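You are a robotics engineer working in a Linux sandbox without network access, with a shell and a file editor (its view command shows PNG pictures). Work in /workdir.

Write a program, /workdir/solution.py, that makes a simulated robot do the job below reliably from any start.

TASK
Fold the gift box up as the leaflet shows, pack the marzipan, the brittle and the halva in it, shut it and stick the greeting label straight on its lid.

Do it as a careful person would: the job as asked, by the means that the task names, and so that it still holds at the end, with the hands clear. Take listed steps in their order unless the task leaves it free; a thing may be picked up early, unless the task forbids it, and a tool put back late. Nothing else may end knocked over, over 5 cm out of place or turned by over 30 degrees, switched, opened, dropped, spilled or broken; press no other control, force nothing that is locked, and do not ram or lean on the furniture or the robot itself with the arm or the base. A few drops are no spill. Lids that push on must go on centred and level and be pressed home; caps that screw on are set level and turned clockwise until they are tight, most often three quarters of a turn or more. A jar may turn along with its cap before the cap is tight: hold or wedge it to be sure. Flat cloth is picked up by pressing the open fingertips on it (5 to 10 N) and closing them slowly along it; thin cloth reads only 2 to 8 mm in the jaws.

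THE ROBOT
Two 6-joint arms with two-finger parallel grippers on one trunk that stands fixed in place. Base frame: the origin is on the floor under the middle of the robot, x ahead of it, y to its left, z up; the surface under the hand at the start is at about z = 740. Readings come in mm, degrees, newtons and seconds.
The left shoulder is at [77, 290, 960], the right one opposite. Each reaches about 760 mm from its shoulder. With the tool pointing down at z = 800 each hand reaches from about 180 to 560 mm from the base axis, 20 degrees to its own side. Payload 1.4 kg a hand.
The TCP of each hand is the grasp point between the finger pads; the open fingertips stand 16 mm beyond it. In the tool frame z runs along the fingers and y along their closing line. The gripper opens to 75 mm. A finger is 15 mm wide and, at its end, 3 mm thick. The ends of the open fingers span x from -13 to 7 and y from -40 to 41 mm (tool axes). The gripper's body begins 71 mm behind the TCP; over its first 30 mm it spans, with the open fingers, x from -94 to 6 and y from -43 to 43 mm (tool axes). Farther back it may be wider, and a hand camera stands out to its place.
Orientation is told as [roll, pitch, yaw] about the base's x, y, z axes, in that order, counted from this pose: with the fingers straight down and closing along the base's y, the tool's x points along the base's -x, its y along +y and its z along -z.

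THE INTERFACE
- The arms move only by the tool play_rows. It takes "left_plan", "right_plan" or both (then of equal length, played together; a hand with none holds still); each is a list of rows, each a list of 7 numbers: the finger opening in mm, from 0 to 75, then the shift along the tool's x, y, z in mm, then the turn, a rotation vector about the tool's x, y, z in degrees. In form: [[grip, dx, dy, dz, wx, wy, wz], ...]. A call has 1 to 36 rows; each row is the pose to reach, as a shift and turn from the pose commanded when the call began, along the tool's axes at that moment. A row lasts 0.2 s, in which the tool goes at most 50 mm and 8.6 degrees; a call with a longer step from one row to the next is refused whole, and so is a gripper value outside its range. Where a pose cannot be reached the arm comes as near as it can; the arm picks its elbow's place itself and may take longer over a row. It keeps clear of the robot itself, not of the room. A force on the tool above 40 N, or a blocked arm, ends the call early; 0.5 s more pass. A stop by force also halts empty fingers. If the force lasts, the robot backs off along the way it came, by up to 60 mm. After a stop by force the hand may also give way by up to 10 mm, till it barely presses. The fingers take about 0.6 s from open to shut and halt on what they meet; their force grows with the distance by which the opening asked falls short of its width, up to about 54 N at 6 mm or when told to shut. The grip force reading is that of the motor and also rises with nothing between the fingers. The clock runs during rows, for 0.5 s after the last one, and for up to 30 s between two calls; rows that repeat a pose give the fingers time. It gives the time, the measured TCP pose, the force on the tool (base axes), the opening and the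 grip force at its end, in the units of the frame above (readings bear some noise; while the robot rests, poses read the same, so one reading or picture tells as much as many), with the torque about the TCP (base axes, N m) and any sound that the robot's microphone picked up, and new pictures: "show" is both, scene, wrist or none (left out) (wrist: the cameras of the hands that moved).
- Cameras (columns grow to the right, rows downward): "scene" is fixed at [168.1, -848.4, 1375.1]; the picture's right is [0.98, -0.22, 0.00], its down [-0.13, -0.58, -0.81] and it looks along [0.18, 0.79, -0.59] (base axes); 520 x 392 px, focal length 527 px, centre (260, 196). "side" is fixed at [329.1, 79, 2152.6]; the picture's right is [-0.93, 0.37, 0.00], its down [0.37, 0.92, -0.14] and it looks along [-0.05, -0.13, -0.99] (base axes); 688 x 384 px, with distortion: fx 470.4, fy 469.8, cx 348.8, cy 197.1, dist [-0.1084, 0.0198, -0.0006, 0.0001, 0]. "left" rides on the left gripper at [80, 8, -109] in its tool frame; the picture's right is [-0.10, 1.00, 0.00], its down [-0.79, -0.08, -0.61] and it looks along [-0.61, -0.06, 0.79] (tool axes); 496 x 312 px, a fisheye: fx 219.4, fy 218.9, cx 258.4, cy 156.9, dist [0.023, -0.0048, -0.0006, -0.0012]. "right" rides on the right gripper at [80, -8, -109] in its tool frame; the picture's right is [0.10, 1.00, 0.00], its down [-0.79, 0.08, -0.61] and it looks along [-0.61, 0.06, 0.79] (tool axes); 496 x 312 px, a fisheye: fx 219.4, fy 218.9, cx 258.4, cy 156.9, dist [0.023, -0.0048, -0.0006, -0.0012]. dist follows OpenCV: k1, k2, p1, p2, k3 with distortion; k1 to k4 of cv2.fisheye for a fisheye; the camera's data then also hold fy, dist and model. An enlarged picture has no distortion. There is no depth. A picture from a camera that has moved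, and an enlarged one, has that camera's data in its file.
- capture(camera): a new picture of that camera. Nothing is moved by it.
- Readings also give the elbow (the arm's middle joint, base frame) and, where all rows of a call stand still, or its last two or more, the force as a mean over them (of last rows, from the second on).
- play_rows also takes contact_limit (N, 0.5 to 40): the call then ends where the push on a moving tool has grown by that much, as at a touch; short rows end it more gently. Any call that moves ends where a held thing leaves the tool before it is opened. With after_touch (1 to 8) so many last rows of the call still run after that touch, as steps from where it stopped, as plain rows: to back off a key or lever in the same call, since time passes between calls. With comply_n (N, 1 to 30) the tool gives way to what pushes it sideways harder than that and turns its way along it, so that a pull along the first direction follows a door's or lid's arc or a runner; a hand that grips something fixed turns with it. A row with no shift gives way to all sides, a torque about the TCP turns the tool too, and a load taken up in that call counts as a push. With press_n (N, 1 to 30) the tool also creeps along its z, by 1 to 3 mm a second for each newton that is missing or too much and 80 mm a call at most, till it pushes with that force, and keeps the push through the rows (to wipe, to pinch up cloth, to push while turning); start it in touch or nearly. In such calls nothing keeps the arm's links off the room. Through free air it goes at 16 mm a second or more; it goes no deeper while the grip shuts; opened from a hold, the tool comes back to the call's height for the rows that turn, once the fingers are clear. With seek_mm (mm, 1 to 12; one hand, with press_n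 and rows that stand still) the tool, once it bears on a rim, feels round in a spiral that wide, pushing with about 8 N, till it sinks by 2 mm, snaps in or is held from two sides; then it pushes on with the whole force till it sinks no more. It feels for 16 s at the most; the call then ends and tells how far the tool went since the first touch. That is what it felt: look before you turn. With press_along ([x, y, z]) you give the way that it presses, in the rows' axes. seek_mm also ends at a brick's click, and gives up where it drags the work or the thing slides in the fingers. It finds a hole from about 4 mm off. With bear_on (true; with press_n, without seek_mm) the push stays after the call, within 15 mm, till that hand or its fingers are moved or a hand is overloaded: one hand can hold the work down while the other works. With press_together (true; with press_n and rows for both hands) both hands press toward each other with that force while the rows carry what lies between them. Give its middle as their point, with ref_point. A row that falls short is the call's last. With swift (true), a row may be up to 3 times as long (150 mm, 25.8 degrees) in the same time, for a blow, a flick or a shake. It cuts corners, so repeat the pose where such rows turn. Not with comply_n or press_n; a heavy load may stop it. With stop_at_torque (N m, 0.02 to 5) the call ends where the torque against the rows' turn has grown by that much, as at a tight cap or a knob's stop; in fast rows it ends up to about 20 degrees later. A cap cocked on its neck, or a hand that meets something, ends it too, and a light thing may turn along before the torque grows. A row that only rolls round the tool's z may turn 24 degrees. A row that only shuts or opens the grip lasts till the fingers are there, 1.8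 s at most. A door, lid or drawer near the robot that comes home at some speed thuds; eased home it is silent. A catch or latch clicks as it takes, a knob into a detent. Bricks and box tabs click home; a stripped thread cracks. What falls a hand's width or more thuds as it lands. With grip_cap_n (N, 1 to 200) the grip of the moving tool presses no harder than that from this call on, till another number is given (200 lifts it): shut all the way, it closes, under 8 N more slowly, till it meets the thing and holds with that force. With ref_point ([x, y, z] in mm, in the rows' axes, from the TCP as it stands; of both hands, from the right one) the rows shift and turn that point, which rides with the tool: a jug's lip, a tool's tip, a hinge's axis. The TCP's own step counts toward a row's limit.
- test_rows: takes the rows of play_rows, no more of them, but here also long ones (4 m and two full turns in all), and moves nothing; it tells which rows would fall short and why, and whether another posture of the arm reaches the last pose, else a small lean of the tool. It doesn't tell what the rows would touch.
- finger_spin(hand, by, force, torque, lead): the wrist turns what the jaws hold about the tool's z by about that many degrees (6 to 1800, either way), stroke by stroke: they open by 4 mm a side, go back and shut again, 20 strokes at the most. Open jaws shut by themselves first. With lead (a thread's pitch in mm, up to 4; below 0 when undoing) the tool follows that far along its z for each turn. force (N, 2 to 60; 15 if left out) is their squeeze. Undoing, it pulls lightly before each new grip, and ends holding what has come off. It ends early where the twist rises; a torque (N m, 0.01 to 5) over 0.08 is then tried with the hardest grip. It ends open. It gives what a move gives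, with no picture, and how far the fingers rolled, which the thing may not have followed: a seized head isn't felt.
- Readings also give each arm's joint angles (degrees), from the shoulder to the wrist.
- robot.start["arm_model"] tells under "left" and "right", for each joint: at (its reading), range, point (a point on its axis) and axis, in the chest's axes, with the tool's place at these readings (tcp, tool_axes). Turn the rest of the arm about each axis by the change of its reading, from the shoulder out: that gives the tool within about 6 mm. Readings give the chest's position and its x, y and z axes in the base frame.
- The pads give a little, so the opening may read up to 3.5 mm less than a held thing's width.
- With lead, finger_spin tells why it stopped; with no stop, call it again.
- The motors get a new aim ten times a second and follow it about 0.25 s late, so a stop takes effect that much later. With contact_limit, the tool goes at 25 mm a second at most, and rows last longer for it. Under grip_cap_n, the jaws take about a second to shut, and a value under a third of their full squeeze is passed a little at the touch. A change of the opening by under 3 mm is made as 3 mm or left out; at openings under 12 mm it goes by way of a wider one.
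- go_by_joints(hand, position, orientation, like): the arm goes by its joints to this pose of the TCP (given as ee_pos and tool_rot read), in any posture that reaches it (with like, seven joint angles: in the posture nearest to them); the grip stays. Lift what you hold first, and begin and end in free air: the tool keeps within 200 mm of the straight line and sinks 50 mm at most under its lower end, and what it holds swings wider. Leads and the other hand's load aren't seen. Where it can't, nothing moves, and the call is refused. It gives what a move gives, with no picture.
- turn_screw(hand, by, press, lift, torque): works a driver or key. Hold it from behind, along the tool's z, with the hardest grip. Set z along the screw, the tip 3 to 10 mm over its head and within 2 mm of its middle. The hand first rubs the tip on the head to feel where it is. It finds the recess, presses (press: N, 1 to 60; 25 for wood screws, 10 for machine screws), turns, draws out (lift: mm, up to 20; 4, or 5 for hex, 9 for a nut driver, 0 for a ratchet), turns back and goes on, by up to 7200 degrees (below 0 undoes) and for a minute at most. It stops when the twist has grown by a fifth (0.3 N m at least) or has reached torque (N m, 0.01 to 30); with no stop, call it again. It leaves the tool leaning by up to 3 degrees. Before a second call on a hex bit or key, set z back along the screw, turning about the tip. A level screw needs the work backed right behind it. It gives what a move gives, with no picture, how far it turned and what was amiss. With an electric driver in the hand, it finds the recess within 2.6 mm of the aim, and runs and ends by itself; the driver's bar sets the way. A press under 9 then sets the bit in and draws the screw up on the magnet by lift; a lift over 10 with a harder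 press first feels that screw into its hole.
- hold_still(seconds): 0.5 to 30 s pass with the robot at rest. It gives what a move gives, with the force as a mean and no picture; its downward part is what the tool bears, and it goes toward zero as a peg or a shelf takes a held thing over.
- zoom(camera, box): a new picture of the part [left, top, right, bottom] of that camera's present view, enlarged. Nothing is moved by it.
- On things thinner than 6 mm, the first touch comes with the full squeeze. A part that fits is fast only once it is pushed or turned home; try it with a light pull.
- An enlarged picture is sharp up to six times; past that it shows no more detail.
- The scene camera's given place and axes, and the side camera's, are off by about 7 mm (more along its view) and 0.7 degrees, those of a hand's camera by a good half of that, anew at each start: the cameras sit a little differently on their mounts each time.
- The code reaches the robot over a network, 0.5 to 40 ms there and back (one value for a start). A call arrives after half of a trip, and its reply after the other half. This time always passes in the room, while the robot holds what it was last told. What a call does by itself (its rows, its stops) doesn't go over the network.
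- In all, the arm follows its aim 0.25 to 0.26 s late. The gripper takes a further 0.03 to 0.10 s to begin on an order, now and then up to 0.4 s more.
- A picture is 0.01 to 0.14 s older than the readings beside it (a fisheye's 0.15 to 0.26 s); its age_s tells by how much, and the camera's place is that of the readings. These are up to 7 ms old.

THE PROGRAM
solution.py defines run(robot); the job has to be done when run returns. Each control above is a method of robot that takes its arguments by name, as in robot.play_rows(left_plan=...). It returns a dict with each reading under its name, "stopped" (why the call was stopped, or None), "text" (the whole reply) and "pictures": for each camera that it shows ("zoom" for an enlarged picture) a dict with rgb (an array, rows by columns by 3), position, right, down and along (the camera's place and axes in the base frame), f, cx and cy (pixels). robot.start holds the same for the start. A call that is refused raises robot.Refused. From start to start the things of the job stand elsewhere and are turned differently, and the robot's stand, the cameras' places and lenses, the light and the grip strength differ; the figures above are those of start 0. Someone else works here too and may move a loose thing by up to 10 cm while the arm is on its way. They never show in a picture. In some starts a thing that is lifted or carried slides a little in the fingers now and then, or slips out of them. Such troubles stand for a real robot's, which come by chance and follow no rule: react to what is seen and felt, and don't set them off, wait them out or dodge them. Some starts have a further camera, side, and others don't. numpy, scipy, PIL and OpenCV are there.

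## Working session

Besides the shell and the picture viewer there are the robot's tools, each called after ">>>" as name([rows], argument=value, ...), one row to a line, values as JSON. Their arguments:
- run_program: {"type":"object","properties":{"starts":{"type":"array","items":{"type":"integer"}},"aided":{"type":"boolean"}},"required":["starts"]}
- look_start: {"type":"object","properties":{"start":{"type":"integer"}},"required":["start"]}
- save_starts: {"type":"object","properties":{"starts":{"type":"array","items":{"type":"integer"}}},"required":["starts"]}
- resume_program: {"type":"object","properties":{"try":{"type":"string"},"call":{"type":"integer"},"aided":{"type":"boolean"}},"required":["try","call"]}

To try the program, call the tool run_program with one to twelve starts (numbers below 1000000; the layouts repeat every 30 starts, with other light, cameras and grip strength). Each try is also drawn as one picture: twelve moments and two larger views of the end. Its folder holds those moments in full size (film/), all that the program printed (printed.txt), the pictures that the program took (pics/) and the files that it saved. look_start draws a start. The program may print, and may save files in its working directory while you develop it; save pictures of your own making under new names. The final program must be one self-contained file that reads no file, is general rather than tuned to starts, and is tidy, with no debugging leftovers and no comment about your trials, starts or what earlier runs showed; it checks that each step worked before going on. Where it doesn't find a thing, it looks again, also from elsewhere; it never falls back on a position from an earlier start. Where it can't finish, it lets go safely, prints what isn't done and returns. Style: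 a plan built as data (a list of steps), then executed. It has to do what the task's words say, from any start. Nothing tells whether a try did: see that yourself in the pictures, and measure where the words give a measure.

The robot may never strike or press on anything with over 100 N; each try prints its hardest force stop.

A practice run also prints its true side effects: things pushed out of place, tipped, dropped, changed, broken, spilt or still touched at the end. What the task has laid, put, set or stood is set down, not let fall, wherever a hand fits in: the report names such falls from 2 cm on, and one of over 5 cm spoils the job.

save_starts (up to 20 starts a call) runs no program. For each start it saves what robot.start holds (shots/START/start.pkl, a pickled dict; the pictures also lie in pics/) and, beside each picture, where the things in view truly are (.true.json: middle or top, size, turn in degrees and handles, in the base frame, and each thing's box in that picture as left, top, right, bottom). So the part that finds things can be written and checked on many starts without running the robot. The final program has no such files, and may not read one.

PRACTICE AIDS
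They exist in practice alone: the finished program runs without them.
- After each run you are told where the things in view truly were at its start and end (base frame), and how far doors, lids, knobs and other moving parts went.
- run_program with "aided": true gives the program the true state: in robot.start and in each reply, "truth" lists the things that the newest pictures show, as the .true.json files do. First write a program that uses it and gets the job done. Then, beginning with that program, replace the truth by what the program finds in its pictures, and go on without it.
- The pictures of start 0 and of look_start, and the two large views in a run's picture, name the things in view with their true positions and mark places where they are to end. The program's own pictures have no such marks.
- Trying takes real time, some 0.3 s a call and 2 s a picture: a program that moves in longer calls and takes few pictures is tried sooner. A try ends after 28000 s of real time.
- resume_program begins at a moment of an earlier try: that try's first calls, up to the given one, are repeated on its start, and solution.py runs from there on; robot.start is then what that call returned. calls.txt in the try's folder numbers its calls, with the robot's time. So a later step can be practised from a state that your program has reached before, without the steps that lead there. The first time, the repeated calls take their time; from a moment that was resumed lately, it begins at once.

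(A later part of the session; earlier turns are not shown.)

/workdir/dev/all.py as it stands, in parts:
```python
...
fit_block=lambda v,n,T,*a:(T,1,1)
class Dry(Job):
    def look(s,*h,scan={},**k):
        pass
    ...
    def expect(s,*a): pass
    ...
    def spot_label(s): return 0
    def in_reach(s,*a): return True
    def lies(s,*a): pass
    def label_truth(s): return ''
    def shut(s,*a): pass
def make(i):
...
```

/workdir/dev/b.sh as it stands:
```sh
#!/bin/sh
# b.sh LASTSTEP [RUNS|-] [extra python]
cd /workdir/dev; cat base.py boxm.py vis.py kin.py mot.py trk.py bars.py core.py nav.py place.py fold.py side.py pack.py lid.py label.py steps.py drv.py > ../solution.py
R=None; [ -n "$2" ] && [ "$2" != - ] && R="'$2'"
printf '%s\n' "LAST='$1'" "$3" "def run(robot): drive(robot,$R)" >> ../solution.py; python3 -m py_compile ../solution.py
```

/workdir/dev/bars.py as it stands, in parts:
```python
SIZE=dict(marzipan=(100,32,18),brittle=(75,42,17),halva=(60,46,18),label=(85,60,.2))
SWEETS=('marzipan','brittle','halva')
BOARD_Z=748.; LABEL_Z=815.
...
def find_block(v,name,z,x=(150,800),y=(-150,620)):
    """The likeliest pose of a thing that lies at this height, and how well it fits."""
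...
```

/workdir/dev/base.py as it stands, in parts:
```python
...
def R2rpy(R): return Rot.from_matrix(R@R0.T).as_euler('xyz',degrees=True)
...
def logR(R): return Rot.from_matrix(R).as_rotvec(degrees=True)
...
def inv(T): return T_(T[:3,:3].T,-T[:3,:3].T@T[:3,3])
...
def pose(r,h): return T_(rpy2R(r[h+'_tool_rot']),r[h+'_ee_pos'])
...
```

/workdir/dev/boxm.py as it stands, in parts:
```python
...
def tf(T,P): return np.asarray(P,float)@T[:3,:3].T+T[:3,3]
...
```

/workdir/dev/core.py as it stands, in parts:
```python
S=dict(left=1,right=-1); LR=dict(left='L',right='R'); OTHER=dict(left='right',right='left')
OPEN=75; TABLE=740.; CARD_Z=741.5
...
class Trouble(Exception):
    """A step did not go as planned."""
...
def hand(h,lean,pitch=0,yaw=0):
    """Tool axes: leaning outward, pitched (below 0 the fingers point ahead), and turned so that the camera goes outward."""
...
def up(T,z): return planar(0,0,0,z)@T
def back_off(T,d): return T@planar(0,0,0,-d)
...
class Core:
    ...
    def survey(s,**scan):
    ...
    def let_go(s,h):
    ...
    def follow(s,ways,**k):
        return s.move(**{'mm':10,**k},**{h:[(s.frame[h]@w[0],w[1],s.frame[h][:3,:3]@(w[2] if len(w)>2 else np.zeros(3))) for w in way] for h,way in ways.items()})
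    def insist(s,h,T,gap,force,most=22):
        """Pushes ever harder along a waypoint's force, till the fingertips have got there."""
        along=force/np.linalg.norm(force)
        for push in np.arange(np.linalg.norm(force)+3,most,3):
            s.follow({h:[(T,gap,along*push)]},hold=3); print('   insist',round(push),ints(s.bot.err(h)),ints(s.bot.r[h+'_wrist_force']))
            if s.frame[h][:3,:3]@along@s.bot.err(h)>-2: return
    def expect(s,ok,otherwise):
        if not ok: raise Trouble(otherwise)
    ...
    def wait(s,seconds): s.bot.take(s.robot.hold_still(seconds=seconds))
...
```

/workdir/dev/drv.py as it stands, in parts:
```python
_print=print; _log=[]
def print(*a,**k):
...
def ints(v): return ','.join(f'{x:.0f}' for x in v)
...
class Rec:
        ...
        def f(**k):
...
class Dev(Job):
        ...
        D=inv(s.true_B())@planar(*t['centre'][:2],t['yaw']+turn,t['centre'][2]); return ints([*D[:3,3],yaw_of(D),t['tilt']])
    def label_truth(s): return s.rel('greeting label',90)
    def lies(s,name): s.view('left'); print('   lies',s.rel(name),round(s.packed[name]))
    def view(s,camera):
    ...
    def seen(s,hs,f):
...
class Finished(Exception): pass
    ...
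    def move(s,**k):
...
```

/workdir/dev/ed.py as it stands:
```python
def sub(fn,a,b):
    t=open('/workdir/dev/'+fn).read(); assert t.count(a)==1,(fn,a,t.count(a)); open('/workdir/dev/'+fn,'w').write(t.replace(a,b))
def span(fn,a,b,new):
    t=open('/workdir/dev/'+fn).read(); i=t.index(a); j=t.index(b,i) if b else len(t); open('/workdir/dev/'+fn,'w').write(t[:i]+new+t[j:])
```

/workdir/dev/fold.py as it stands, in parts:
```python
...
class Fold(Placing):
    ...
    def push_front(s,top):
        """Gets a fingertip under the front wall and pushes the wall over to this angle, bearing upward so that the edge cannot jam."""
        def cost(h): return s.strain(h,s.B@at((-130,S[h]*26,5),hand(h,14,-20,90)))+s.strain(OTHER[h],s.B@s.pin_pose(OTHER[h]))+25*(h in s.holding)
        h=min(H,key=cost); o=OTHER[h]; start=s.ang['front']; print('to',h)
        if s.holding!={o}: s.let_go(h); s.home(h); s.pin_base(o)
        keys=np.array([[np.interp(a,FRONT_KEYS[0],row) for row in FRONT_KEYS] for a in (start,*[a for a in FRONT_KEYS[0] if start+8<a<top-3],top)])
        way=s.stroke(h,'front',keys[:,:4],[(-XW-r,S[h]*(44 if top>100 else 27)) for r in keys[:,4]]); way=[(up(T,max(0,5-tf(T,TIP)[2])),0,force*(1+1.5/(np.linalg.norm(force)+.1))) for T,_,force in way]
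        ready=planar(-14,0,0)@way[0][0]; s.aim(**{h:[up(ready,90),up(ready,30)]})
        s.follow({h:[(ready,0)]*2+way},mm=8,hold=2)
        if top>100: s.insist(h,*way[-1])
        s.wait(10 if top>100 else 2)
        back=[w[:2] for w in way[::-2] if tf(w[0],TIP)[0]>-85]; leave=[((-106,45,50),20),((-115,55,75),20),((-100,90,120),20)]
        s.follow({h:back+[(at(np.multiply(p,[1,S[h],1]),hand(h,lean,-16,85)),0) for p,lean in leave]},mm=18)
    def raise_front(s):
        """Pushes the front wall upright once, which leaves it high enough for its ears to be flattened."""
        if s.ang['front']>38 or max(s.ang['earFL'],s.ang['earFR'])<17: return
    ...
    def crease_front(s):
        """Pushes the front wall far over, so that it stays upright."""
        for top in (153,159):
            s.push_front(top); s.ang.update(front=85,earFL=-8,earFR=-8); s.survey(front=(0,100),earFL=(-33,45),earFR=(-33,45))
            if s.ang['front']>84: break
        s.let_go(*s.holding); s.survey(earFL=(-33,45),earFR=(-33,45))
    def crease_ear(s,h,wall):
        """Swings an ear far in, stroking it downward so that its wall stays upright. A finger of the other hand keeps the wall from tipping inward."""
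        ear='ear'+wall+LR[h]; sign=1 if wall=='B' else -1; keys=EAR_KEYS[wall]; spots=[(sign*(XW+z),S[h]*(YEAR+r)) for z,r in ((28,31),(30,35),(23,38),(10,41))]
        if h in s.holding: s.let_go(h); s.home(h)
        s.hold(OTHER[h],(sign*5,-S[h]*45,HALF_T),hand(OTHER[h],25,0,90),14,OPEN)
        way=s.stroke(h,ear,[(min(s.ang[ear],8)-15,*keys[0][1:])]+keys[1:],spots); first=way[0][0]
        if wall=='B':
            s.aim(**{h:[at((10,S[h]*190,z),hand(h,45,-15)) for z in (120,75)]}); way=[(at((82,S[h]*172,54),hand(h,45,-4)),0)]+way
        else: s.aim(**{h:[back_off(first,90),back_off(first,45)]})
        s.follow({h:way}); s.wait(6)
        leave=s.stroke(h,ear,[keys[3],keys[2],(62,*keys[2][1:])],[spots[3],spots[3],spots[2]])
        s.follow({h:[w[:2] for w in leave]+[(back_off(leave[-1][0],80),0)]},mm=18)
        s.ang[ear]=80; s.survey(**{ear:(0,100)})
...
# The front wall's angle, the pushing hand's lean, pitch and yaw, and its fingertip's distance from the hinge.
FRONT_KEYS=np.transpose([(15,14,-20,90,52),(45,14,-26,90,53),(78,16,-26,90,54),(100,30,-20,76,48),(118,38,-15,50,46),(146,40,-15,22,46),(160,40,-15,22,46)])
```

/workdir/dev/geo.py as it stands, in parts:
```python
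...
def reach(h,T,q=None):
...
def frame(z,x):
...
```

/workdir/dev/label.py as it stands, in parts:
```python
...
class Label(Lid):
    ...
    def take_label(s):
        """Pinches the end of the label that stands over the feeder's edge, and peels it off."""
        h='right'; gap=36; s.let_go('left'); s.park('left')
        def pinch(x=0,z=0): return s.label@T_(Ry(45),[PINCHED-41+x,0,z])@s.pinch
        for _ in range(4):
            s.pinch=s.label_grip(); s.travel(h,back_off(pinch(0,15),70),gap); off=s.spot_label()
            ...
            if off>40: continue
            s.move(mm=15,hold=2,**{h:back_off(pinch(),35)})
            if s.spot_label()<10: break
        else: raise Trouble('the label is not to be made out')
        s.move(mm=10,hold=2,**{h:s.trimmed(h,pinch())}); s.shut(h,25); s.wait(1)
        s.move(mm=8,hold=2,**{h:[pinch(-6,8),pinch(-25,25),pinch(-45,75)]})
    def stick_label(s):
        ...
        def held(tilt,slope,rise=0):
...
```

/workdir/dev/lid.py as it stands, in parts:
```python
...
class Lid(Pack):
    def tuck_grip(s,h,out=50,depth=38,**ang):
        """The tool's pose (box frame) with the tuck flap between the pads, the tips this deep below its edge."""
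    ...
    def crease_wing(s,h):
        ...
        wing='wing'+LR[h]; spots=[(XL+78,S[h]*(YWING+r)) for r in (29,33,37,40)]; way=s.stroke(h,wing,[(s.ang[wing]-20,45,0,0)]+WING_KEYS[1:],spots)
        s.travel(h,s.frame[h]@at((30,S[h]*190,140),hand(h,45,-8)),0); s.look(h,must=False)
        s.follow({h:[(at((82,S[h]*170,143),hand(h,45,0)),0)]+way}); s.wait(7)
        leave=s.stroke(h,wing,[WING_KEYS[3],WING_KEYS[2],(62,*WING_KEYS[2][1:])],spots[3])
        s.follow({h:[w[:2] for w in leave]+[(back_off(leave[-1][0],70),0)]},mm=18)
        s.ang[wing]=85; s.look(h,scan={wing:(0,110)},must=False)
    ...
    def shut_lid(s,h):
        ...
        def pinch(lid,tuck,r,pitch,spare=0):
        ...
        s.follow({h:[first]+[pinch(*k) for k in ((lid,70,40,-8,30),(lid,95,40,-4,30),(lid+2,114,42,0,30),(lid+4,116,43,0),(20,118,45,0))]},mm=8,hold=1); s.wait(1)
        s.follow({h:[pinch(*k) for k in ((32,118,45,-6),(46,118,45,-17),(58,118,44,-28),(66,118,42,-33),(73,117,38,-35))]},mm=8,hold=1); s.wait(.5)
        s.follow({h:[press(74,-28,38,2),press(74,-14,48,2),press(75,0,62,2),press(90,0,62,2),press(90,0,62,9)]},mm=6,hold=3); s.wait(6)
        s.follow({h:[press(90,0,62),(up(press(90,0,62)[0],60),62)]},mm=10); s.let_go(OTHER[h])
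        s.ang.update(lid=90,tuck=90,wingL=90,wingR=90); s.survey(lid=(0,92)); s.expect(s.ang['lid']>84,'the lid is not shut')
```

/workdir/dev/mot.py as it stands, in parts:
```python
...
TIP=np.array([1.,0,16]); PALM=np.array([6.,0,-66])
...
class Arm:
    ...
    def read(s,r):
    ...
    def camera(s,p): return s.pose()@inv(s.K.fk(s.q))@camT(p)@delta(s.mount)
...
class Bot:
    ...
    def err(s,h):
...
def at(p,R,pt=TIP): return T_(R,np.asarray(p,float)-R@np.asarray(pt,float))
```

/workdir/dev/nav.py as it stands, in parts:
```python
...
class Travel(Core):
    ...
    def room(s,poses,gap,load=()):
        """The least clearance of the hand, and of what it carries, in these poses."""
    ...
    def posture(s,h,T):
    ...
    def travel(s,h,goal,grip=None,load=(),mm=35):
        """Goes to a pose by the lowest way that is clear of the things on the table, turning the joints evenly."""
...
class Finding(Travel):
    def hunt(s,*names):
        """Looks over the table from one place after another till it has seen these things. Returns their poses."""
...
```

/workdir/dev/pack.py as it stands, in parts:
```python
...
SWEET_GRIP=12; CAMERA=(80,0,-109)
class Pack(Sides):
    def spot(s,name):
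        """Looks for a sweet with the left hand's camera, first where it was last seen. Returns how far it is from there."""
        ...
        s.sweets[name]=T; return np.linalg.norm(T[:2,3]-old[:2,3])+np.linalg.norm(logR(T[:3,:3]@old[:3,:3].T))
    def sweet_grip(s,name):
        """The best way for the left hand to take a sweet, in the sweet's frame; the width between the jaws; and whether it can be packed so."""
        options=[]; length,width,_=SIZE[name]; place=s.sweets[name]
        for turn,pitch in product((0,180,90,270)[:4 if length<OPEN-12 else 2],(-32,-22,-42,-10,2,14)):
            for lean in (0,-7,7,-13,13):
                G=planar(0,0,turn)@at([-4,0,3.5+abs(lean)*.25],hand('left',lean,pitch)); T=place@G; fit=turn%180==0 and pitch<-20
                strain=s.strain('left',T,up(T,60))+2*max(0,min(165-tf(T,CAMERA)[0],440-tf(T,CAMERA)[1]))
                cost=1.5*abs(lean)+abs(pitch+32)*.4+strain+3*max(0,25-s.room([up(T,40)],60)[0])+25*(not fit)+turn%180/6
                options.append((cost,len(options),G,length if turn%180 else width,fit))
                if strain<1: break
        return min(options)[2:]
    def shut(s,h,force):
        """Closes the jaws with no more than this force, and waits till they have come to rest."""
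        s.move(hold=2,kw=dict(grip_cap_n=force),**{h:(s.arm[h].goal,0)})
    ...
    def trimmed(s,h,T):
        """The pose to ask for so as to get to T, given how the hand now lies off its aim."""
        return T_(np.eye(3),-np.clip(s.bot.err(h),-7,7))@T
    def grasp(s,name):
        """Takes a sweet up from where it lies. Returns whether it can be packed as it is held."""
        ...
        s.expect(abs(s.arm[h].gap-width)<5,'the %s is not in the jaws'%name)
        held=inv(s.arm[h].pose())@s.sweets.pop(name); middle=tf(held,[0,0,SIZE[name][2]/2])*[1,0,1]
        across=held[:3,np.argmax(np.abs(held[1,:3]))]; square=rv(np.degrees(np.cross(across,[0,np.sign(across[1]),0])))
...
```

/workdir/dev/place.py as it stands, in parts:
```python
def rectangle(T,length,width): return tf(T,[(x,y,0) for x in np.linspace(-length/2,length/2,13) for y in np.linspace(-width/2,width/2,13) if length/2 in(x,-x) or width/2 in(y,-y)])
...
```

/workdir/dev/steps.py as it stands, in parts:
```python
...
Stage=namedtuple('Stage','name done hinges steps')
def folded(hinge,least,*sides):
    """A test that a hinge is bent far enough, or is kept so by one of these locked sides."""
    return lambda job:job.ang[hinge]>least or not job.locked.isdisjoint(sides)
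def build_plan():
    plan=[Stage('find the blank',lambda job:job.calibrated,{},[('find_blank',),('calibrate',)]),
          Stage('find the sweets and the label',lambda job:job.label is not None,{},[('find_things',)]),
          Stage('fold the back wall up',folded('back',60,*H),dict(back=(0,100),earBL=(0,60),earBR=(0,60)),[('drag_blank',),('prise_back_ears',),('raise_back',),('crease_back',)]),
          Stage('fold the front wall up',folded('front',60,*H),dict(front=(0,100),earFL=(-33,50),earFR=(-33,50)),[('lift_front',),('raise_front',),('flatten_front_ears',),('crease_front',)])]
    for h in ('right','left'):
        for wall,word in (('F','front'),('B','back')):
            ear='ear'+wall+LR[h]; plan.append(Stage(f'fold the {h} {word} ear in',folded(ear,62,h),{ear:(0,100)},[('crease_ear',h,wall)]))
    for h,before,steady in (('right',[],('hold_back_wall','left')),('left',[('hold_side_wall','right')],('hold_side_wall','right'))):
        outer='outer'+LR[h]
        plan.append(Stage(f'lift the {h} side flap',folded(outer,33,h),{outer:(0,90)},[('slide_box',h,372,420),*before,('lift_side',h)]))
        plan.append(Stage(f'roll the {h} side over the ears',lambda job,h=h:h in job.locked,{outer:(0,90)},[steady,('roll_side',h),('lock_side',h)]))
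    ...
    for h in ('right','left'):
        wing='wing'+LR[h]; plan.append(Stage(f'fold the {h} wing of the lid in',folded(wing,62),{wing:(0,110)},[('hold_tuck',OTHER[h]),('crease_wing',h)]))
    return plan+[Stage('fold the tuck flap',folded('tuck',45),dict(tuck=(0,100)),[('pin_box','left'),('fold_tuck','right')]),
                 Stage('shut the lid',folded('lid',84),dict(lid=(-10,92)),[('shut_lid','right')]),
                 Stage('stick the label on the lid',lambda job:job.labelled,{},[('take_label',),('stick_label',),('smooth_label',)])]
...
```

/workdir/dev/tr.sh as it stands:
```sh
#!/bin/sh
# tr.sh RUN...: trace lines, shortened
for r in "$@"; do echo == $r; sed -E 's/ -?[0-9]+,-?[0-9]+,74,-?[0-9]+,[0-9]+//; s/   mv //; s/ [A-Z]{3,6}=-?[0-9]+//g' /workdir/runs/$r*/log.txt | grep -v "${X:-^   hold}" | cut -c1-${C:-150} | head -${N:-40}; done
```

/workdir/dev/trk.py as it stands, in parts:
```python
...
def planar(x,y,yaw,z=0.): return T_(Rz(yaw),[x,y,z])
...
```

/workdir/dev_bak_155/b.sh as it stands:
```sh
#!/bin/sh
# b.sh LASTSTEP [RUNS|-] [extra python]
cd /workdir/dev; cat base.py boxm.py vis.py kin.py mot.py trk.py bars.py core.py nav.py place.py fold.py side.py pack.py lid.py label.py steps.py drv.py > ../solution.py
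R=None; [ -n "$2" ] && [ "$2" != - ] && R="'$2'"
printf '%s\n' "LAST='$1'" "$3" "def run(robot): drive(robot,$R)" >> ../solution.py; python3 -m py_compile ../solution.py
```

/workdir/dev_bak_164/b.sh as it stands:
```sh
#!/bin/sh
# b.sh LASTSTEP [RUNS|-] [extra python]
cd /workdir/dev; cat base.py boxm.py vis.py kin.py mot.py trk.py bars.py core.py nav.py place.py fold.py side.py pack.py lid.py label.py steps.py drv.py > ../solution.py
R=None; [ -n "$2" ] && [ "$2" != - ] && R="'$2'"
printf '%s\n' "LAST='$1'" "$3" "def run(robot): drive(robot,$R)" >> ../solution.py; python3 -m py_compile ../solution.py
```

```bash
cd /workdir && cat > /tmp/e.py <<'E'
exec(open('/workdir/dev/ed.py').read())
span('fold.py',"        s.follow({h:[(ready,0)]*2+way},mm=8,hold=2)","        back=[w[:2]",'''        jam=len(way)-3 if top>100 else None; s.follow({h:[(ready,0)]*2+way[:jam and jam+1]},mm=8,hold=2)
        if jam: s.insist(h,*way[jam]); s.follow({h:way[jam:]},mm=8,hold=2)
        there=not jam or s.insist(h,*way[-1]); s.wait(10 if jam else 2)
''')
sub('fold.py',"for p,lean in leave]},mm=18)\n","for p,lean in leave]},mm=18)\n        return there\n")
span('fold.py',"        for top in (153,159):","    def crease_ear",'''        for _ in range(2):
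            there=s.push_front(153); s.ang.update(front=85 if there else 75,earFL=-8,earFR=-8); s.let_go(*s.holding); s.survey(front=(0,100),earFL=(-33,45),earFR=(-33,45))
            if s.ang['front']>81: break
''')
sub('fold.py',"(100,30,-20,76,48),(118,38,-15,50,46),(146,40,-15,22,46)","(100,30,-20,76,50),(118,38,-15,50,50),(136,39,-15,32,50),(146,40,-15,22,47)")
sub('core.py','''            if s.frame[h][:3,:3]@along@s.bot.err(h)>-2: return
''','''            if s.frame[h][:3,:3]@along@s.bot.err(h)>-2: return True
        return False
''')
sub('core.py',"def insist(s,h,T,gap,force,most=22):","def insist(s,h,T,gap,force,most=28):")
sub('core.py','"""Pushes ever harder along a waypoint\'s force, till the fingertips have got there."""','"""Pushes ever harder along a waypoint\'s force. Returns whether the fingertips have got there."""')
E
python3 /tmp/e.py; dev/b.sh crease_ear 164 'MAXT=0; PEEK=5; WATCH=("back","earBL"); WPEEK=dict(size=150,at=(40,60,50)); WCAM=("left","right"); TSTEP=("14",); TRACE=(3,"back","earBL","lid")'
```

```text
(no output)
```

>>> resume_program(try="164_start5", call=170, aided=true)

```text
start 5: the program ran to its end; ended at 450 s after 67 calls; force stops 0; side effects: eid box is still touched; picture: runs/172_start5/film.png
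truly, at the start (base frame, mm): gift box middle [242.0, -21.0, 741.0], turned -92.0 degrees; marzipan middle [218.0, 426.0, 757.0], turned -143.0 degrees; gift box inside top [246.0, -21.0, 743.0], turned -92.0 degrees; brittle middle [271.0, 364.0, 756.0], turned -139.0 degrees; halva middle [324.0, 302.0, 757.0], turned -135.0 degrees; greeting label middle [380.0, -342.0, 815.0], turned -79.0 degrees; gift box back wall middle [336.0, -24.0, 741.0], turned to -0.0 degrees (shut 90.0, open 0.0); gift box right outer wall middle [239.0, -151.0, 741.0], turned to 0.0 degrees (shut 90.0, open 0.0); gift box front wall middle [150.0, -18.0, 741.0], turned to 0.0 degrees (shut 90.0, open 0.0); gift box right back ear middle [330.0, -146.0, 741.0], turned to 0.0 degrees (shut 90.0, open 0.0); gift box left outer wall middle [246.0, 109.0, 741.0], turned to 0.0 degrees (shut 90.0, open 0.0); gift box right wall top middle [238.0, -186.0, 741.0], turned to 0.0 degrees (shut 90.0, open 0.0); gift box left back ear middle [338.0, 99.0, 741.0], turned to 0.0 degrees (shut 90.0, open 0.0); gift box right front ear middle [147.0, -141.0, 741.0], turned to -0.0 degrees (shut 90.0, open 0.0); sweets board middle [271.0, 364.0, 744.0], turned -139.0 degrees; gift box lid middle [427.0, -27.0, 741.0], turned to -0.0 degrees (shut 90.0, open 0.0)
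truly, at the end (base frame, mm): gift box middle [401.0, -11.0, 741.0], turned -98.0 degrees; marzipan middle [218.0, 426.0, 757.0], turned -143.0 degrees; gift box inside top [405.0, -12.0, 743.0], turned -98.0 degrees; brittle middle [271.0, 364.0, 756.0], turned -139.0 degrees; halva middle [324.0, 302.0, 757.0], turned -135.0 degrees; greeting label middle [380.0, -342.0, 815.0], turned -79.0 degrees; gift box right front ear middle [347.0, -102.0, 777.0], turned to 85.2 degrees (shut 90.0, open 0.0); gift box right back ear middle [435.0, -114.0, 780.0], turned to 84.8 degrees (shut 90.0, open 0.0); gift box right outer wall middle [383.0, -140.0, 742.0], turned to 0.0 degrees (shut 90.0, open 0.0); gift box back wall middle [474.0, -21.0, 771.0], turned to 67.7 degrees (shut 90.0, open 0.0); gift box front wall middle [334.0, -2.0, 772.0], turned to 78.2 degrees (shut 90.0, open 0.0); gift box right wall top middle [379.0, -175.0, 742.0], turned to 1.0 degrees (shut 90.0, open 0.0); gift box right inner wall middle [374.0, -209.0, 743.0], turned to 0.7 degrees (shut 90.0, open 0.0); gift box lid middle [509.0, -26.0, 855.0], turned to -0.4 degrees (shut 90.0, open 0.0); gift box left front ear middle [374.0, 88.0, 777.0], turned to 90.6 degrees (shut 90.0, open 0.0); gift box left back ear middle [461.0, 77.0, 780.0], turned to 89.2 degrees (shut 90.0, open 0.0)
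truly, parts that move: gift box back wall turns from 90 (shut) to 0 (open) degrees: -0 at the start, -0 to 75.6 on the way, 67.7 at the end; gift box right outer wall turns from 90 (shut) to 0 (open) degrees: 0 at the start, 0 to 0 on the way, 0 at the end; gift box front wall turns from 90 (shut) to 0 (open) degrees: 0 at the start, 0 to 137.9 on the way, 78.2 at the end; gift box right back ear turns from 90 (shut) to 0 (open) degrees: 0 at the start, 0 to 144.5 on the way, 84.8 at the end; gift box left outer wall turns from 90 (shut) to 0 (open) degrees: 0 at the start, 0 to 0.3 on the way, 0.3 at the end; gift box right wall top turns from 90 (shut) to 0 (open) degrees: 0 at the start, 0 to 1.2 on the way, 1 at the end; gift box left back ear turns from 90 (shut) to 0 (open) degrees: 0 at the start, 0 to 150.9 on the way, 89.2 at the end; gift box right front ear turns from 90 (shut) to 0 (open) degrees: -0 at the start, -7.3 to 146 on the way, 85.2 at the end
END 14crease_ear 237 []
```

```bash
cd /workdir && N=30 dev/tr.sh 172; W=500 N=3 python3 dev/sh2.py 172 p
```

```text
== 172
    0 402,-12,-8,0  back=69.3 earBL=12.6 88,122,22 e-3,-2,4 F-11,2,3 F-6,-2,21
    3 401,-11,-8,0  back=69.5 earBL=24.2 78,129,23 e0,-0,-1 F8,-1,-2 F-5,-2,20
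    6 401,-11,-8,0  back=62.3 earBL=40.9 49,129,20 e-9,2,-13 F9,1,-4 F-5,-2,19
    9 401,-11,-8,0  back=65.0 earBL=60.6 35,119,29 e-9,2,-7 F6,3,-1 F-5,-3,19
    12 401,-11,-8,0  back=69.1 earBL=86.7 24,101,30 e-11,-0,-6 F6,1,-3 F-5,-2,19
    15 401,-11,-8,0  back=69.3 earBL=112.2 22,80,23 e-12,-2,-8 F6,1,-5 F-5,-3,19
    18 401,-11,-8,0  back=69.3 earBL=140.3 35,65,18 e-5,-1,-3 F2,2,3 F-6,-4,19
    21 401,-11,-8,0  back=67.8 earBL=148.2 38,60,14 e-6,-1,-4 F0,1,3 F-6,-2,18
   held 401,-11,-8  back=67.7 earBL=150.9 e-2,0,-2 e-3,-0,-1
    0 401,-11,-8,0  back=67.7 earBL=150.8 41,60,14 e-3,-1,-3 F-4,2,3 F-4,-3,19
    3 401,-11,-8,0  back=67.7 earBL=117.5 38,82,23 e8,3,0 F-1,-1,-5 F-5,-3,20
    6 401,-11,-8,0  back=67.7 earBL=89.4 35,101,31 e6,1,4 F-5,-1,0 F-4,-2,18
    9 401,-11,-8,0  back=67.7 earBL=89.2 40,114,33 e3,-0,2 F-7,-1,2 F-4,-4,19
    12 401,-11,-8,0  back=67.7 earBL=89.2 11,174,79 e2,1,-3 F6,-1,-3 F-4,-2,19
14 crease_ear left B @ 237 401,-11,-8,0  back=68 earBL=89 earBR=85 earFL=91 earFR=85 front=78
```

View /workdir/v/a.png

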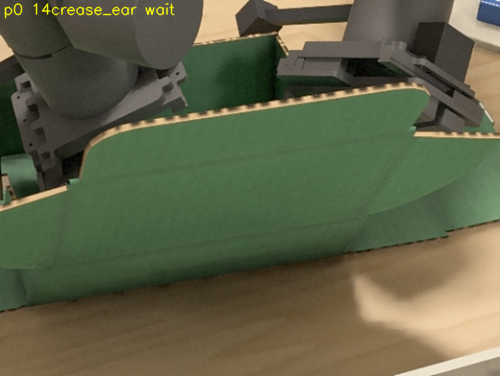

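```bash
cd /workdir; cat > /tmp/q.py <<'E'
exec(open('/workdir/dev/lib.py').read())
V=pickle.load(open('/workdir/runs/164_start4/views.pkl','rb'))
for i,(step,cam,p,C,hands,things) in enumerate(V):
    t=things.get('greeting label')
    if step[:2] in ('53','54','55'): print(i,step,cam,np.round(t['centre']),round(t['yaw']),t['tilt'],np.round(tf(hands['right'][0],TIP)),np.round(R2rpy(hands['right'][0][:3,:3])))
E
python3 /tmp/q.py; sed -n '496,508p' runs/164_start4/calls.txt | tr '\n' ';'; dev/b.sh take_label 164 'MAXT=0; PEEK=0
_m=Dev.move
def mv(s,**k):
    r=_m(s,**k)
    if "right" in k and s.label is not None:
        s.peek(cam="right",size=60); s.robot.capture(camera="scene"); t=s.robot.things["greeting label"]; L=planar(*t["centre"][:2],t["yaw"]+90,t["centre"][2]); print("   mv",s.robot.n,ints(t["centre"]),t["yaw"],t["tilt"],ints(tf(inv(L)@s.arm["right"].pose(),TIP)),"est",ints(tf(inv(s.label)@s.arm["right"].pose(),TIP)),"e",ints(s.bot.err("right")),s.arm["right"].gap,s.bot.r["right_grip_force"],s.arm["right"].q.round())
    return r
Dev.move=mv'
```

```text
122 53take_label right [ 511. -387.  815.] -97 0 [ 426. -374.  879.] [-44.   0.  84.]
123 53take_label right [ 511. -387.  815.] -97 0 [ 444. -377.  840.] [-44.  -0.  84.]
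124 54stick_label left [ 515. -391.  815.] -103 1 [357. -46. 858.] [-62.  -0.  96.]
125 54stick_label left [ 515. -391.  815.] -103 1 [357. -46. 858.] [-62.  -0.  96.]
126 55recover left [ 515. -391.  815.] -103 1 [357. -46. 858.] [-62.  -0.  96.]
127 55recover right [ 515. -391.  815.] -103 1 [357. -46. 858.] [-62.  -0.  96.]
496 1136.5 s play_rows;497 1140.9 s play_rows;498 1140.9 s capture;499 1142.4 s play_rows;500 1142.4 s capture;501 1144.2 s play_rows;502 1145.8 s play_rows;503 1146.8 s hold_still;504 1147.8 s hold_still;505 1149.3 s hold_still;506 1152.8 s play_rows;507 1152.9 s test_rows;508 1156.6 s play_rows;
```

>>> resume_program(try="164_start4", call=495, aided=true)

```text
start 4: the program ran to its end; ended at 1131 s after 0 calls; force stops 1, the hardest at 40 N; side effects: none; picture: runs/173_start4/film.png
truly, at the start (base frame, mm): gift box middle [397.0, -82.0, 741.0], turned -120.0 degrees; marzipan middle [347.0, 191.0, 757.0], turned -75.0 degrees; gift box inside top [401.0, -84.0, 743.0], turned -120.0 degrees; brittle middle [425.0, 217.0, 756.0], turned -71.0 degrees; halva middle [503.0, 244.0, 757.0], turned -67.0 degrees; greeting label middle [511.0, -388.0, 815.0], turned -97.0 degrees; sweets board middle [425.0, 217.0, 744.0], turned -71.0 degrees; gift box left front ear middle [380.0, 70.0, 741.0], turned to -0.0 degrees (shut 90.0, open 0.0); gift box left inner wall middle [498.0, 90.0, 741.0], turned to 0.0 degrees (shut 90.0, open 0.0); gift box left wall top middle [480.0, 60.0, 741.0], turned to 0.0 degrees (shut 90.0, open 0.0); gift box left outer wall middle [463.0, 30.0, 741.0], turned to 0.0 degrees (shut 90.0, open 0.0); gift box front wall middle [317.0, -35.0, 741.0], turned to 0.0 degrees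 (shut 90.0, open 0.0); gift box right inner wall middle [297.0, -254.0, 741.0], turned to 0.0 degrees (shut 90.0, open 0.0); gift box left back ear middle [538.0, -23.0, 741.0], turned to 0.0 degrees (shut 90.0, open 0.0); gift box right wall top middle [314.0, -224.0, 741.0], turned to 0.0 degrees (shut 90.0, open 0.0); label feeder middle [551.0, -392.0, 777.0], turned -97.0 degrees
truly, at the end (base frame, mm): gift box middle [381.0, -48.0, 741.0], turned -96.0 degrees; marzipan middle [388.0, 16.0, 752.0], turned -8.0 degrees; gift box inside top [385.0, -48.0, 743.0], turned -96.0 degrees; brittle middle [377.0, -98.0, 751.0], turned -8.0 degrees; halva middle [382.0, -37.0, 752.0], turned -6.0 degrees; greeting label middle [511.0, -387.0, 815.0], turned -97.0 degrees; gift box left lid wing middle [389.0, 40.0, 828.0], turned to 88.0 degrees (shut 90.0, open 0.0); gift box left wall top middle [390.0, 47.0, 805.0], turned to 82.0 degrees (shut 90.0, open 0.0); gift box tuck flap middle [330.0, -43.0, 869.0], turned to 77.4 degrees (shut 90.0, open 0.0); gift box right lid wing middle [372.0, -135.0, 828.0], turned to 88.0 degrees (shut 90.0, open 0.0); gift box left front ear middle [356.0, 50.0, 772.0], turned to 89.5 degrees (shut 90.0, open 0.0); gift box left outer wall middle [390.0, 50.0, 773.0], turned to 89.6 degrees (shut 90.0, open 0.0); gift box right wall top middle [371.0, -143.0, 805.0], turned to 78.1 degrees (shut 90.0, open 0.0); gift box left inner wall middle [389.0, 43.0, 774.0], turned to 97.3 degrees (shut 90.0, open 0.0); gift box lid middle [397.0, -50.0, 845.0], turned to 46.6 degrees (shut 90.0, open 0.0); gift box left back ear middle [423.0, 43.0, 771.0], turned to 89.6 degrees (shut 90.0, open 0.0)
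truly, parts that move: gift box left front ear turns from 90 (shut) to 0 (open) degrees: -0 at the start, -0 to 90.6 on the way, 89.5 at the end; gift box left inner wall turns from 90 (shut) to 0 (open) degrees: 0 at the start, 0 to 110.5 on the way, 97.3 at the end; gift box left wall top turns from 90 (shut) to 0 (open) degrees: 0 at the start, 0 to 98.9 on the way, 82 at the end; gift box left outer wall turns from 90 (shut) to 0 (open) degrees: 0 at the start, 0 to 90.4 on the way, 89.6 at the end; gift box front wall turns from 90 (shut) to 0 (open) degrees: 0 at the start, 0 to 91.2 on the way, 89.4 at the end; gift box right inner wall turns from 90 (shut) to 0 (open) degrees: 0 at the start, 0 to 111.8 on the way, 101.1 at the end; gift box left back ear turns from 90 (shut) to 0 (open) degrees: 0 at the start, 0 to 90.2 on the way, 89.6 at the end; gift box right wall top turns from 90 (shut) to 0 (open) degrees: 0 at the start, 0 to 91.8 on the way, 78.1 at the end
NO STATE /workdir/runs/164_start1/state51.pkl 191.11344275552682
```

```bash
cd /workdir && N=30 dev/tr.sh 173; W=400 N=5 python3 dev/sh2.py 173 p
```

```text
== 173sed: can't read /workdir/runs/173*/log.txt: No such file or directory
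Traceback (most recent call last):
  File "/workdir/dev/sh2.py", line 6, in <module>
    log,peeks=pickle.load(open(getrun(sys.argv[1])+'/log.pkl','rb')); ims=[]; W=int(os.environ.get('W',400))
                          ~~~~^^^^^^^^^^^^^^^^^^^^^^^^^^^^^^^^^^^^^
FileNotFoundError: [Errno 2] No such file or directory: '/workdir/runs/173_start4/log.pkl'
```

View /workdir/v/a.png

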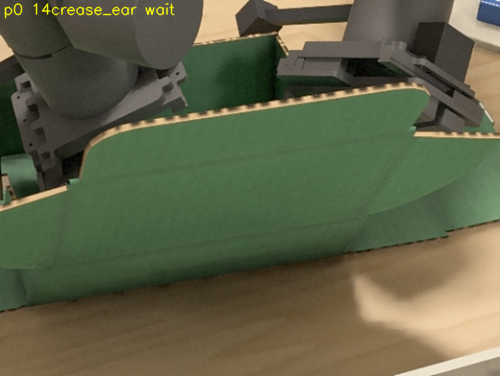

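```bash
cd /workdir && cat > /tmp/e.py <<'E'
exec(open('/workdir/dev/ed.py').read())
span('steps.py',"def folded(","def build_plan",'''def folded(*sides,**least):
    """A test that one of these hinges is bent far enough, or that one of these sides is locked."""
    return lambda job:any(job.ang[hinge]>angle for hinge,angle in least.items()) or not job.locked.isdisjoint(sides)
''')
sub('steps.py',"folded('back',60,*H)","folded(*H,back=60,front=14)")
sub('steps.py',"folded('front',60,*H)","folded(*H,front=60,earFR=62)")
sub('steps.py',"folded(ear,62,h)","folded(h,**{ear:62})")
sub('steps.py',"folded(outer,33,h)","folded(h,**{outer:33})")
sub('steps.py',"folded(wing,62)","folded(**{wing:62})")
sub('steps.py',"folded('tuck',45)","folded(tuck=45)")
sub('steps.py',"folded('lid',84)","folded(lid=84)")
# lid
sub('lid.py',"s.look(h,must=False)\n        s.follow({h:[(at((82","s.look(h,must=False)\n        s.follow({OTHER[h]:[(s.tuck_grip(OTHER[h]),0,[0,S[h]*2,-6])],h:[(at((82")
sub('lid.py',"s.follow({h:[w[:2] for w in leave]+[(back_off(leave[-1][0],70),0)]},mm=18)","s.follow({OTHER[h]:[(s.tuck_grip(OTHER[h]),0,[0,0,-3])],h:[w[:2] for w in leave]+[(back_off(leave[-1][0],70),0)]},mm=18)")
sub('lid.py',"(73,117,38,-35))]},mm=8,hold=1); s.wait(.5)","(73,117,38,-35))]},mm=8,hold=1); s.let_go(OTHER[h])")
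sub('lid.py',"62)]},mm=10); s.let_go(OTHER[h])","62)]},mm=10)")
# pack
span('pack.py',"    def spot(s,name)","    def sweet_grip",'''    def refit(s,v,name,least):
        """Looks for a sweet in a picture, first where it was last seen. Returns how far it is from there."""
        old=s.sweets[name]
        def fit(T):
            T,share,shown=fit_block(v,name,T,(12,12,5,.01,.01,10)); return T@planar(0,0,180*(T[:3,0]@old[:3,0]<0)),share*shown
        T,score=fit(old)
        if score<.6:
            other,_=find_block(v,name,BOARD_Z-3,(old[0,3]-180,old[0,3]+180),(old[1,3]-180,old[1,3]+180))
            if other is not None: T,score=max((T,score),fit(other),key=lambda f:f[1])
        if least<.5: print('   spot',name,f'{score:.2f}',ints(T[:3,3]-old[:3,3]),'e',ints(s.bot.err('left')))
        if score<least: return np.inf
        s.sweets[name]=T; return np.linalg.norm(T[:2,3]-old[:2,3])+np.linalg.norm(logR(T[:3,:3]@old[:3,:3].T))
    def spot(s,name):
        """Looks for a sweet and its neighbours with the left hand's camera. Returns how far it is from where it was last seen."""
        v=s.view('left')
        return {n:s.refit(v,n,.42 if n==name else .6) for n in s.sweets}[name]
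    def finger_room(s,name,turn,width):
        """How far from a sweet's two sides the fingers may come down without meeting its neighbours."""
        x,y,_=tf(inv(s.sweets[name]@planar(0,0,turn)),np.vstack([(np.full(3,1e4))]+[rectangle(T,*SIZE[n][:2]) for n,T in s.sweets.items() if n!=name])).T
        return np.array([np.clip(((side*y)[(np.abs(x)<34)&(side*y>0)].min(initial=99)-width/2-6)/2,1,14) for side in (1,-1)])
''')
span('pack.py',"    def sweet_grip","    def shut",'''    def sweet_grip(s,name):
        """The best way for the left hand to take a sweet, in the sweet's frame; the width between the jaws; their opening; and whether it can be packed so."""
        options=[]; size=SIZE[name]; place=s.sweets[name]
        for turn,pitch in product((0,180,90,270)[:4 if size[0]<OPEN-12 else 2],(-32,-22,-42,-10,2,14)):
            width=size[turn%180==0]; room=np.minimum(s.finger_room(name,turn,width),(OPEN-width)/2)
            for lean in (0,-7,7,-13,13):
                G=planar(0,0,turn)@at([-4,(room[0]-room[1])/2,3.5+abs(lean)*.25],hand('left',lean,pitch)); T=place@G; fit=turn%180==0 and pitch<-20
                strain=s.strain('left',T,up(T,60))+2*max(0,min(165-tf(T,CAMERA)[0],440-tf(T,CAMERA)[1]))+1.5*max(0,48-s.posture('left',T)[0][2])
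                cost=1.5*abs(lean)+abs(pitch+32)*.4+strain+3*max(0,25-s.room([up(T,40)],60)[0])+25*(not fit)+turn%180/6+12*max(0,5-room.min())
                options.append((cost,len(options),G,width,width+room.sum(),fit))
                if strain<1: break
        return min(options)[2:]
''')
span('pack.py',"    def grasp","        held=inv(s.arm[h].pose())",'''    def reach(s,h,T,aim=None):
        """Goes to a pose by way of this aim, and again if the hand comes to rest too far from it. Returns whether it got there."""
        for goal in (T if aim is None else aim,T,T):
            s.move(mm=10,hold=2,**{h:goal}); miss=tf(s.arm[h].pose(),TIP)-tf(T,TIP); print('   reach',ints(miss))
            if np.linalg.norm(miss)<(9 if aim is None else 6): return True
        return np.linalg.norm(miss)<9
    def grasp(s,name):
        """Takes a sweet up from where it lies. Returns whether it can be packed as it is held."""
        h='left'
        for _ in range(6):
            G,width,gap,fit=s.sweet_grip(name); s.travel(h,up(s.sweets[name]@G,80),gap); off=s.spot(name)
            if off==np.inf: s.sweets|=s.hunt(name)
            if off>40: continue
            G,width,gap,fit=s.sweet_grip(name); s.travel(h,up(s.sweets[name]@G,60),gap); s.reach(h,up(s.sweets[name]@G,38))
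            if s.spot(name)<10 and s.reach(h,s.sweets[name]@G,s.trimmed(h,s.sweets[name]@G)): break
            s.move(**{h:up(s.arm[h].goal,40)})
        else: raise Trouble('the hand does not get to the %s'%name)
        T=s.arm[h].goal; s.move(hold=1,**{h:(T,min(gap,width+14))}); s.shut(h,SWEET_GRIP); print('   gap',s.arm[h].gap,ints(R2rpy(G[:3,:3])),fit,round(gap))
        s.expect(abs(s.arm[h].gap-width)<5,'the %s is not in the jaws'%name)
''')
sub('label.py',"""            s.move(mm=15,hold=2,**{h:back_off(pinch(),35)})
            if s.spot_label()<10: break
        else: raise Trouble('the label is not to be made out')
        s.move(mm=10,hold=2,**{h:s.trimmed(h,pinch())}); s.shut(h,25); s.wait(1)
""","""            s.reach(h,back_off(pinch(),35))
            if s.spot_label()<10 and s.reach(h,pinch(),s.trimmed(h,pinch())): break
        else: raise Trouble('the hand does not get to the label')
        s.check_pinch(); s.shut(h,25); s.wait(1)
""")
sub('drv.py',"    def label_truth(s)","""    def check_pinch(s):
        T,share,shown=fit_block(s.view('right'),'label',s.label,(12,12,5,.01,.01,10)); print('   pinch',f'{share:.2f} {shown:.2f}',ints(tf(inv(T)@s.arm['right'].pose(),TIP)),s.arm['right'].q.round())
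    def label_truth(s)""")
sub('all.py',"    def lies(s,*a): pass","    def lies(s,*a): pass\n    def check_pinch(s): pass\n    def reach(s,h,T,aim=None): s.move(**{h:T}); return True")
E
python3 /tmp/e.py; OMP_NUM_THREADS=1 BL=2 EL=2 python3 dev/all.py end "[1,5,8,29]" | cut -c1-400; cat > /tmp/q.py <<'E'
import sys; sys.argv=['x','end']
src=open('/workdir/dev/all.py').read().split("if __name__")[0]; exec(src)
import time
for i in (1,5,8,9,10,21,23,24,28,29):
    s=make(i); out=[]
    for n in SWEETS:
        t=time.time(); G,w,gap,fit=s.sweet_grip(n); T=s.sweets[n]@G; q,e=s.posture('left',T); q2,e2=s.posture('left',up(T,60))
        if q[2]<55 or not fit or e>1: out.append(f"{n[:3]} {ints(s.sweets[n][:2,3])} G{ints(R2rpy(G[:3,:3]))} el={q[2]:.0f}/{q2[2]:.0f} e={e:.1f} fit={fit} gap={gap:.0f} t={time.time()-t:.1f}")
        s.sweets.pop(n)
    if out: _print(i,*out,sep=' | ')
E
OMP_NUM_THREADS=1 python3 /tmp/q.py
```

```text
1 | hal 655,254 G-15,-31,-172 el=40/30 e=0.0 fit=True gap=74 t=2.9
5 | mar 218,426 G0,14,180 el=127/123 e=0.0 fit=False gap=60 t=1.2 | bri 271,364 G0,2,180 el=136/131 e=0.0 fit=False gap=70 t=1.3
9 | hal 275,325 G0,2,0 el=138/133 e=0.0 fit=False gap=74 t=3.9
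10 | mar 251,321 G0,2,180 el=144/139 e=0.0 fit=False gap=60 t=2.0
23 | hal 572,194 G0,-22,180 el=49/41 e=0.0 fit=True gap=74 t=2.8
24 | hal 296,399 G0,-10,0 el=139/134 e=0.0 fit=False gap=74 t=2.4
28 | hal 590,446 G8,-22,-3 el=54/48 e=0.0 fit=True gap=74 t=2.7
29 | bri 632,298 G-8,-32,-176 el=47/39 e=0.0 fit=True gap=70 t=1.3 | hal 709,271 G0,-42,90 el=49/45 e=0.0 fit=False gap=75 t=2.6multiprocessing.pool.RemoteTraceback: 
"""
Traceback (most recent call last):
  File "/workdir/dev/all.py", line 58, in one
    s.step=name+''.join(str(a)[0] for a in args); getattr(s,name)(*args)
                                                  ~~~~~~~~~~~~~~~^^^^^^^
  File "<string>", line 995, in lock_side
  File "<string>", line 972, in unroll
Trouble: the tabs did not click
"""

The above exception was the direct cause of the following exception:

Traceback (most recent call last):
  File "/workdir/dev/all.py", line 65, in <module>
    for l in mp.Pool(2).imap(one,eval(sys.argv[2]) if len(sys.argv)>2 else range(30)): _print(l)
             ~~~~~~~~~~~~~~~^^^^^^^^^^^^^^^^^^^^^^^^^^^^^^^^^^^^^^^^^^^^^^^^^^^^^^^^^
Trouble: the tabs did not click
```

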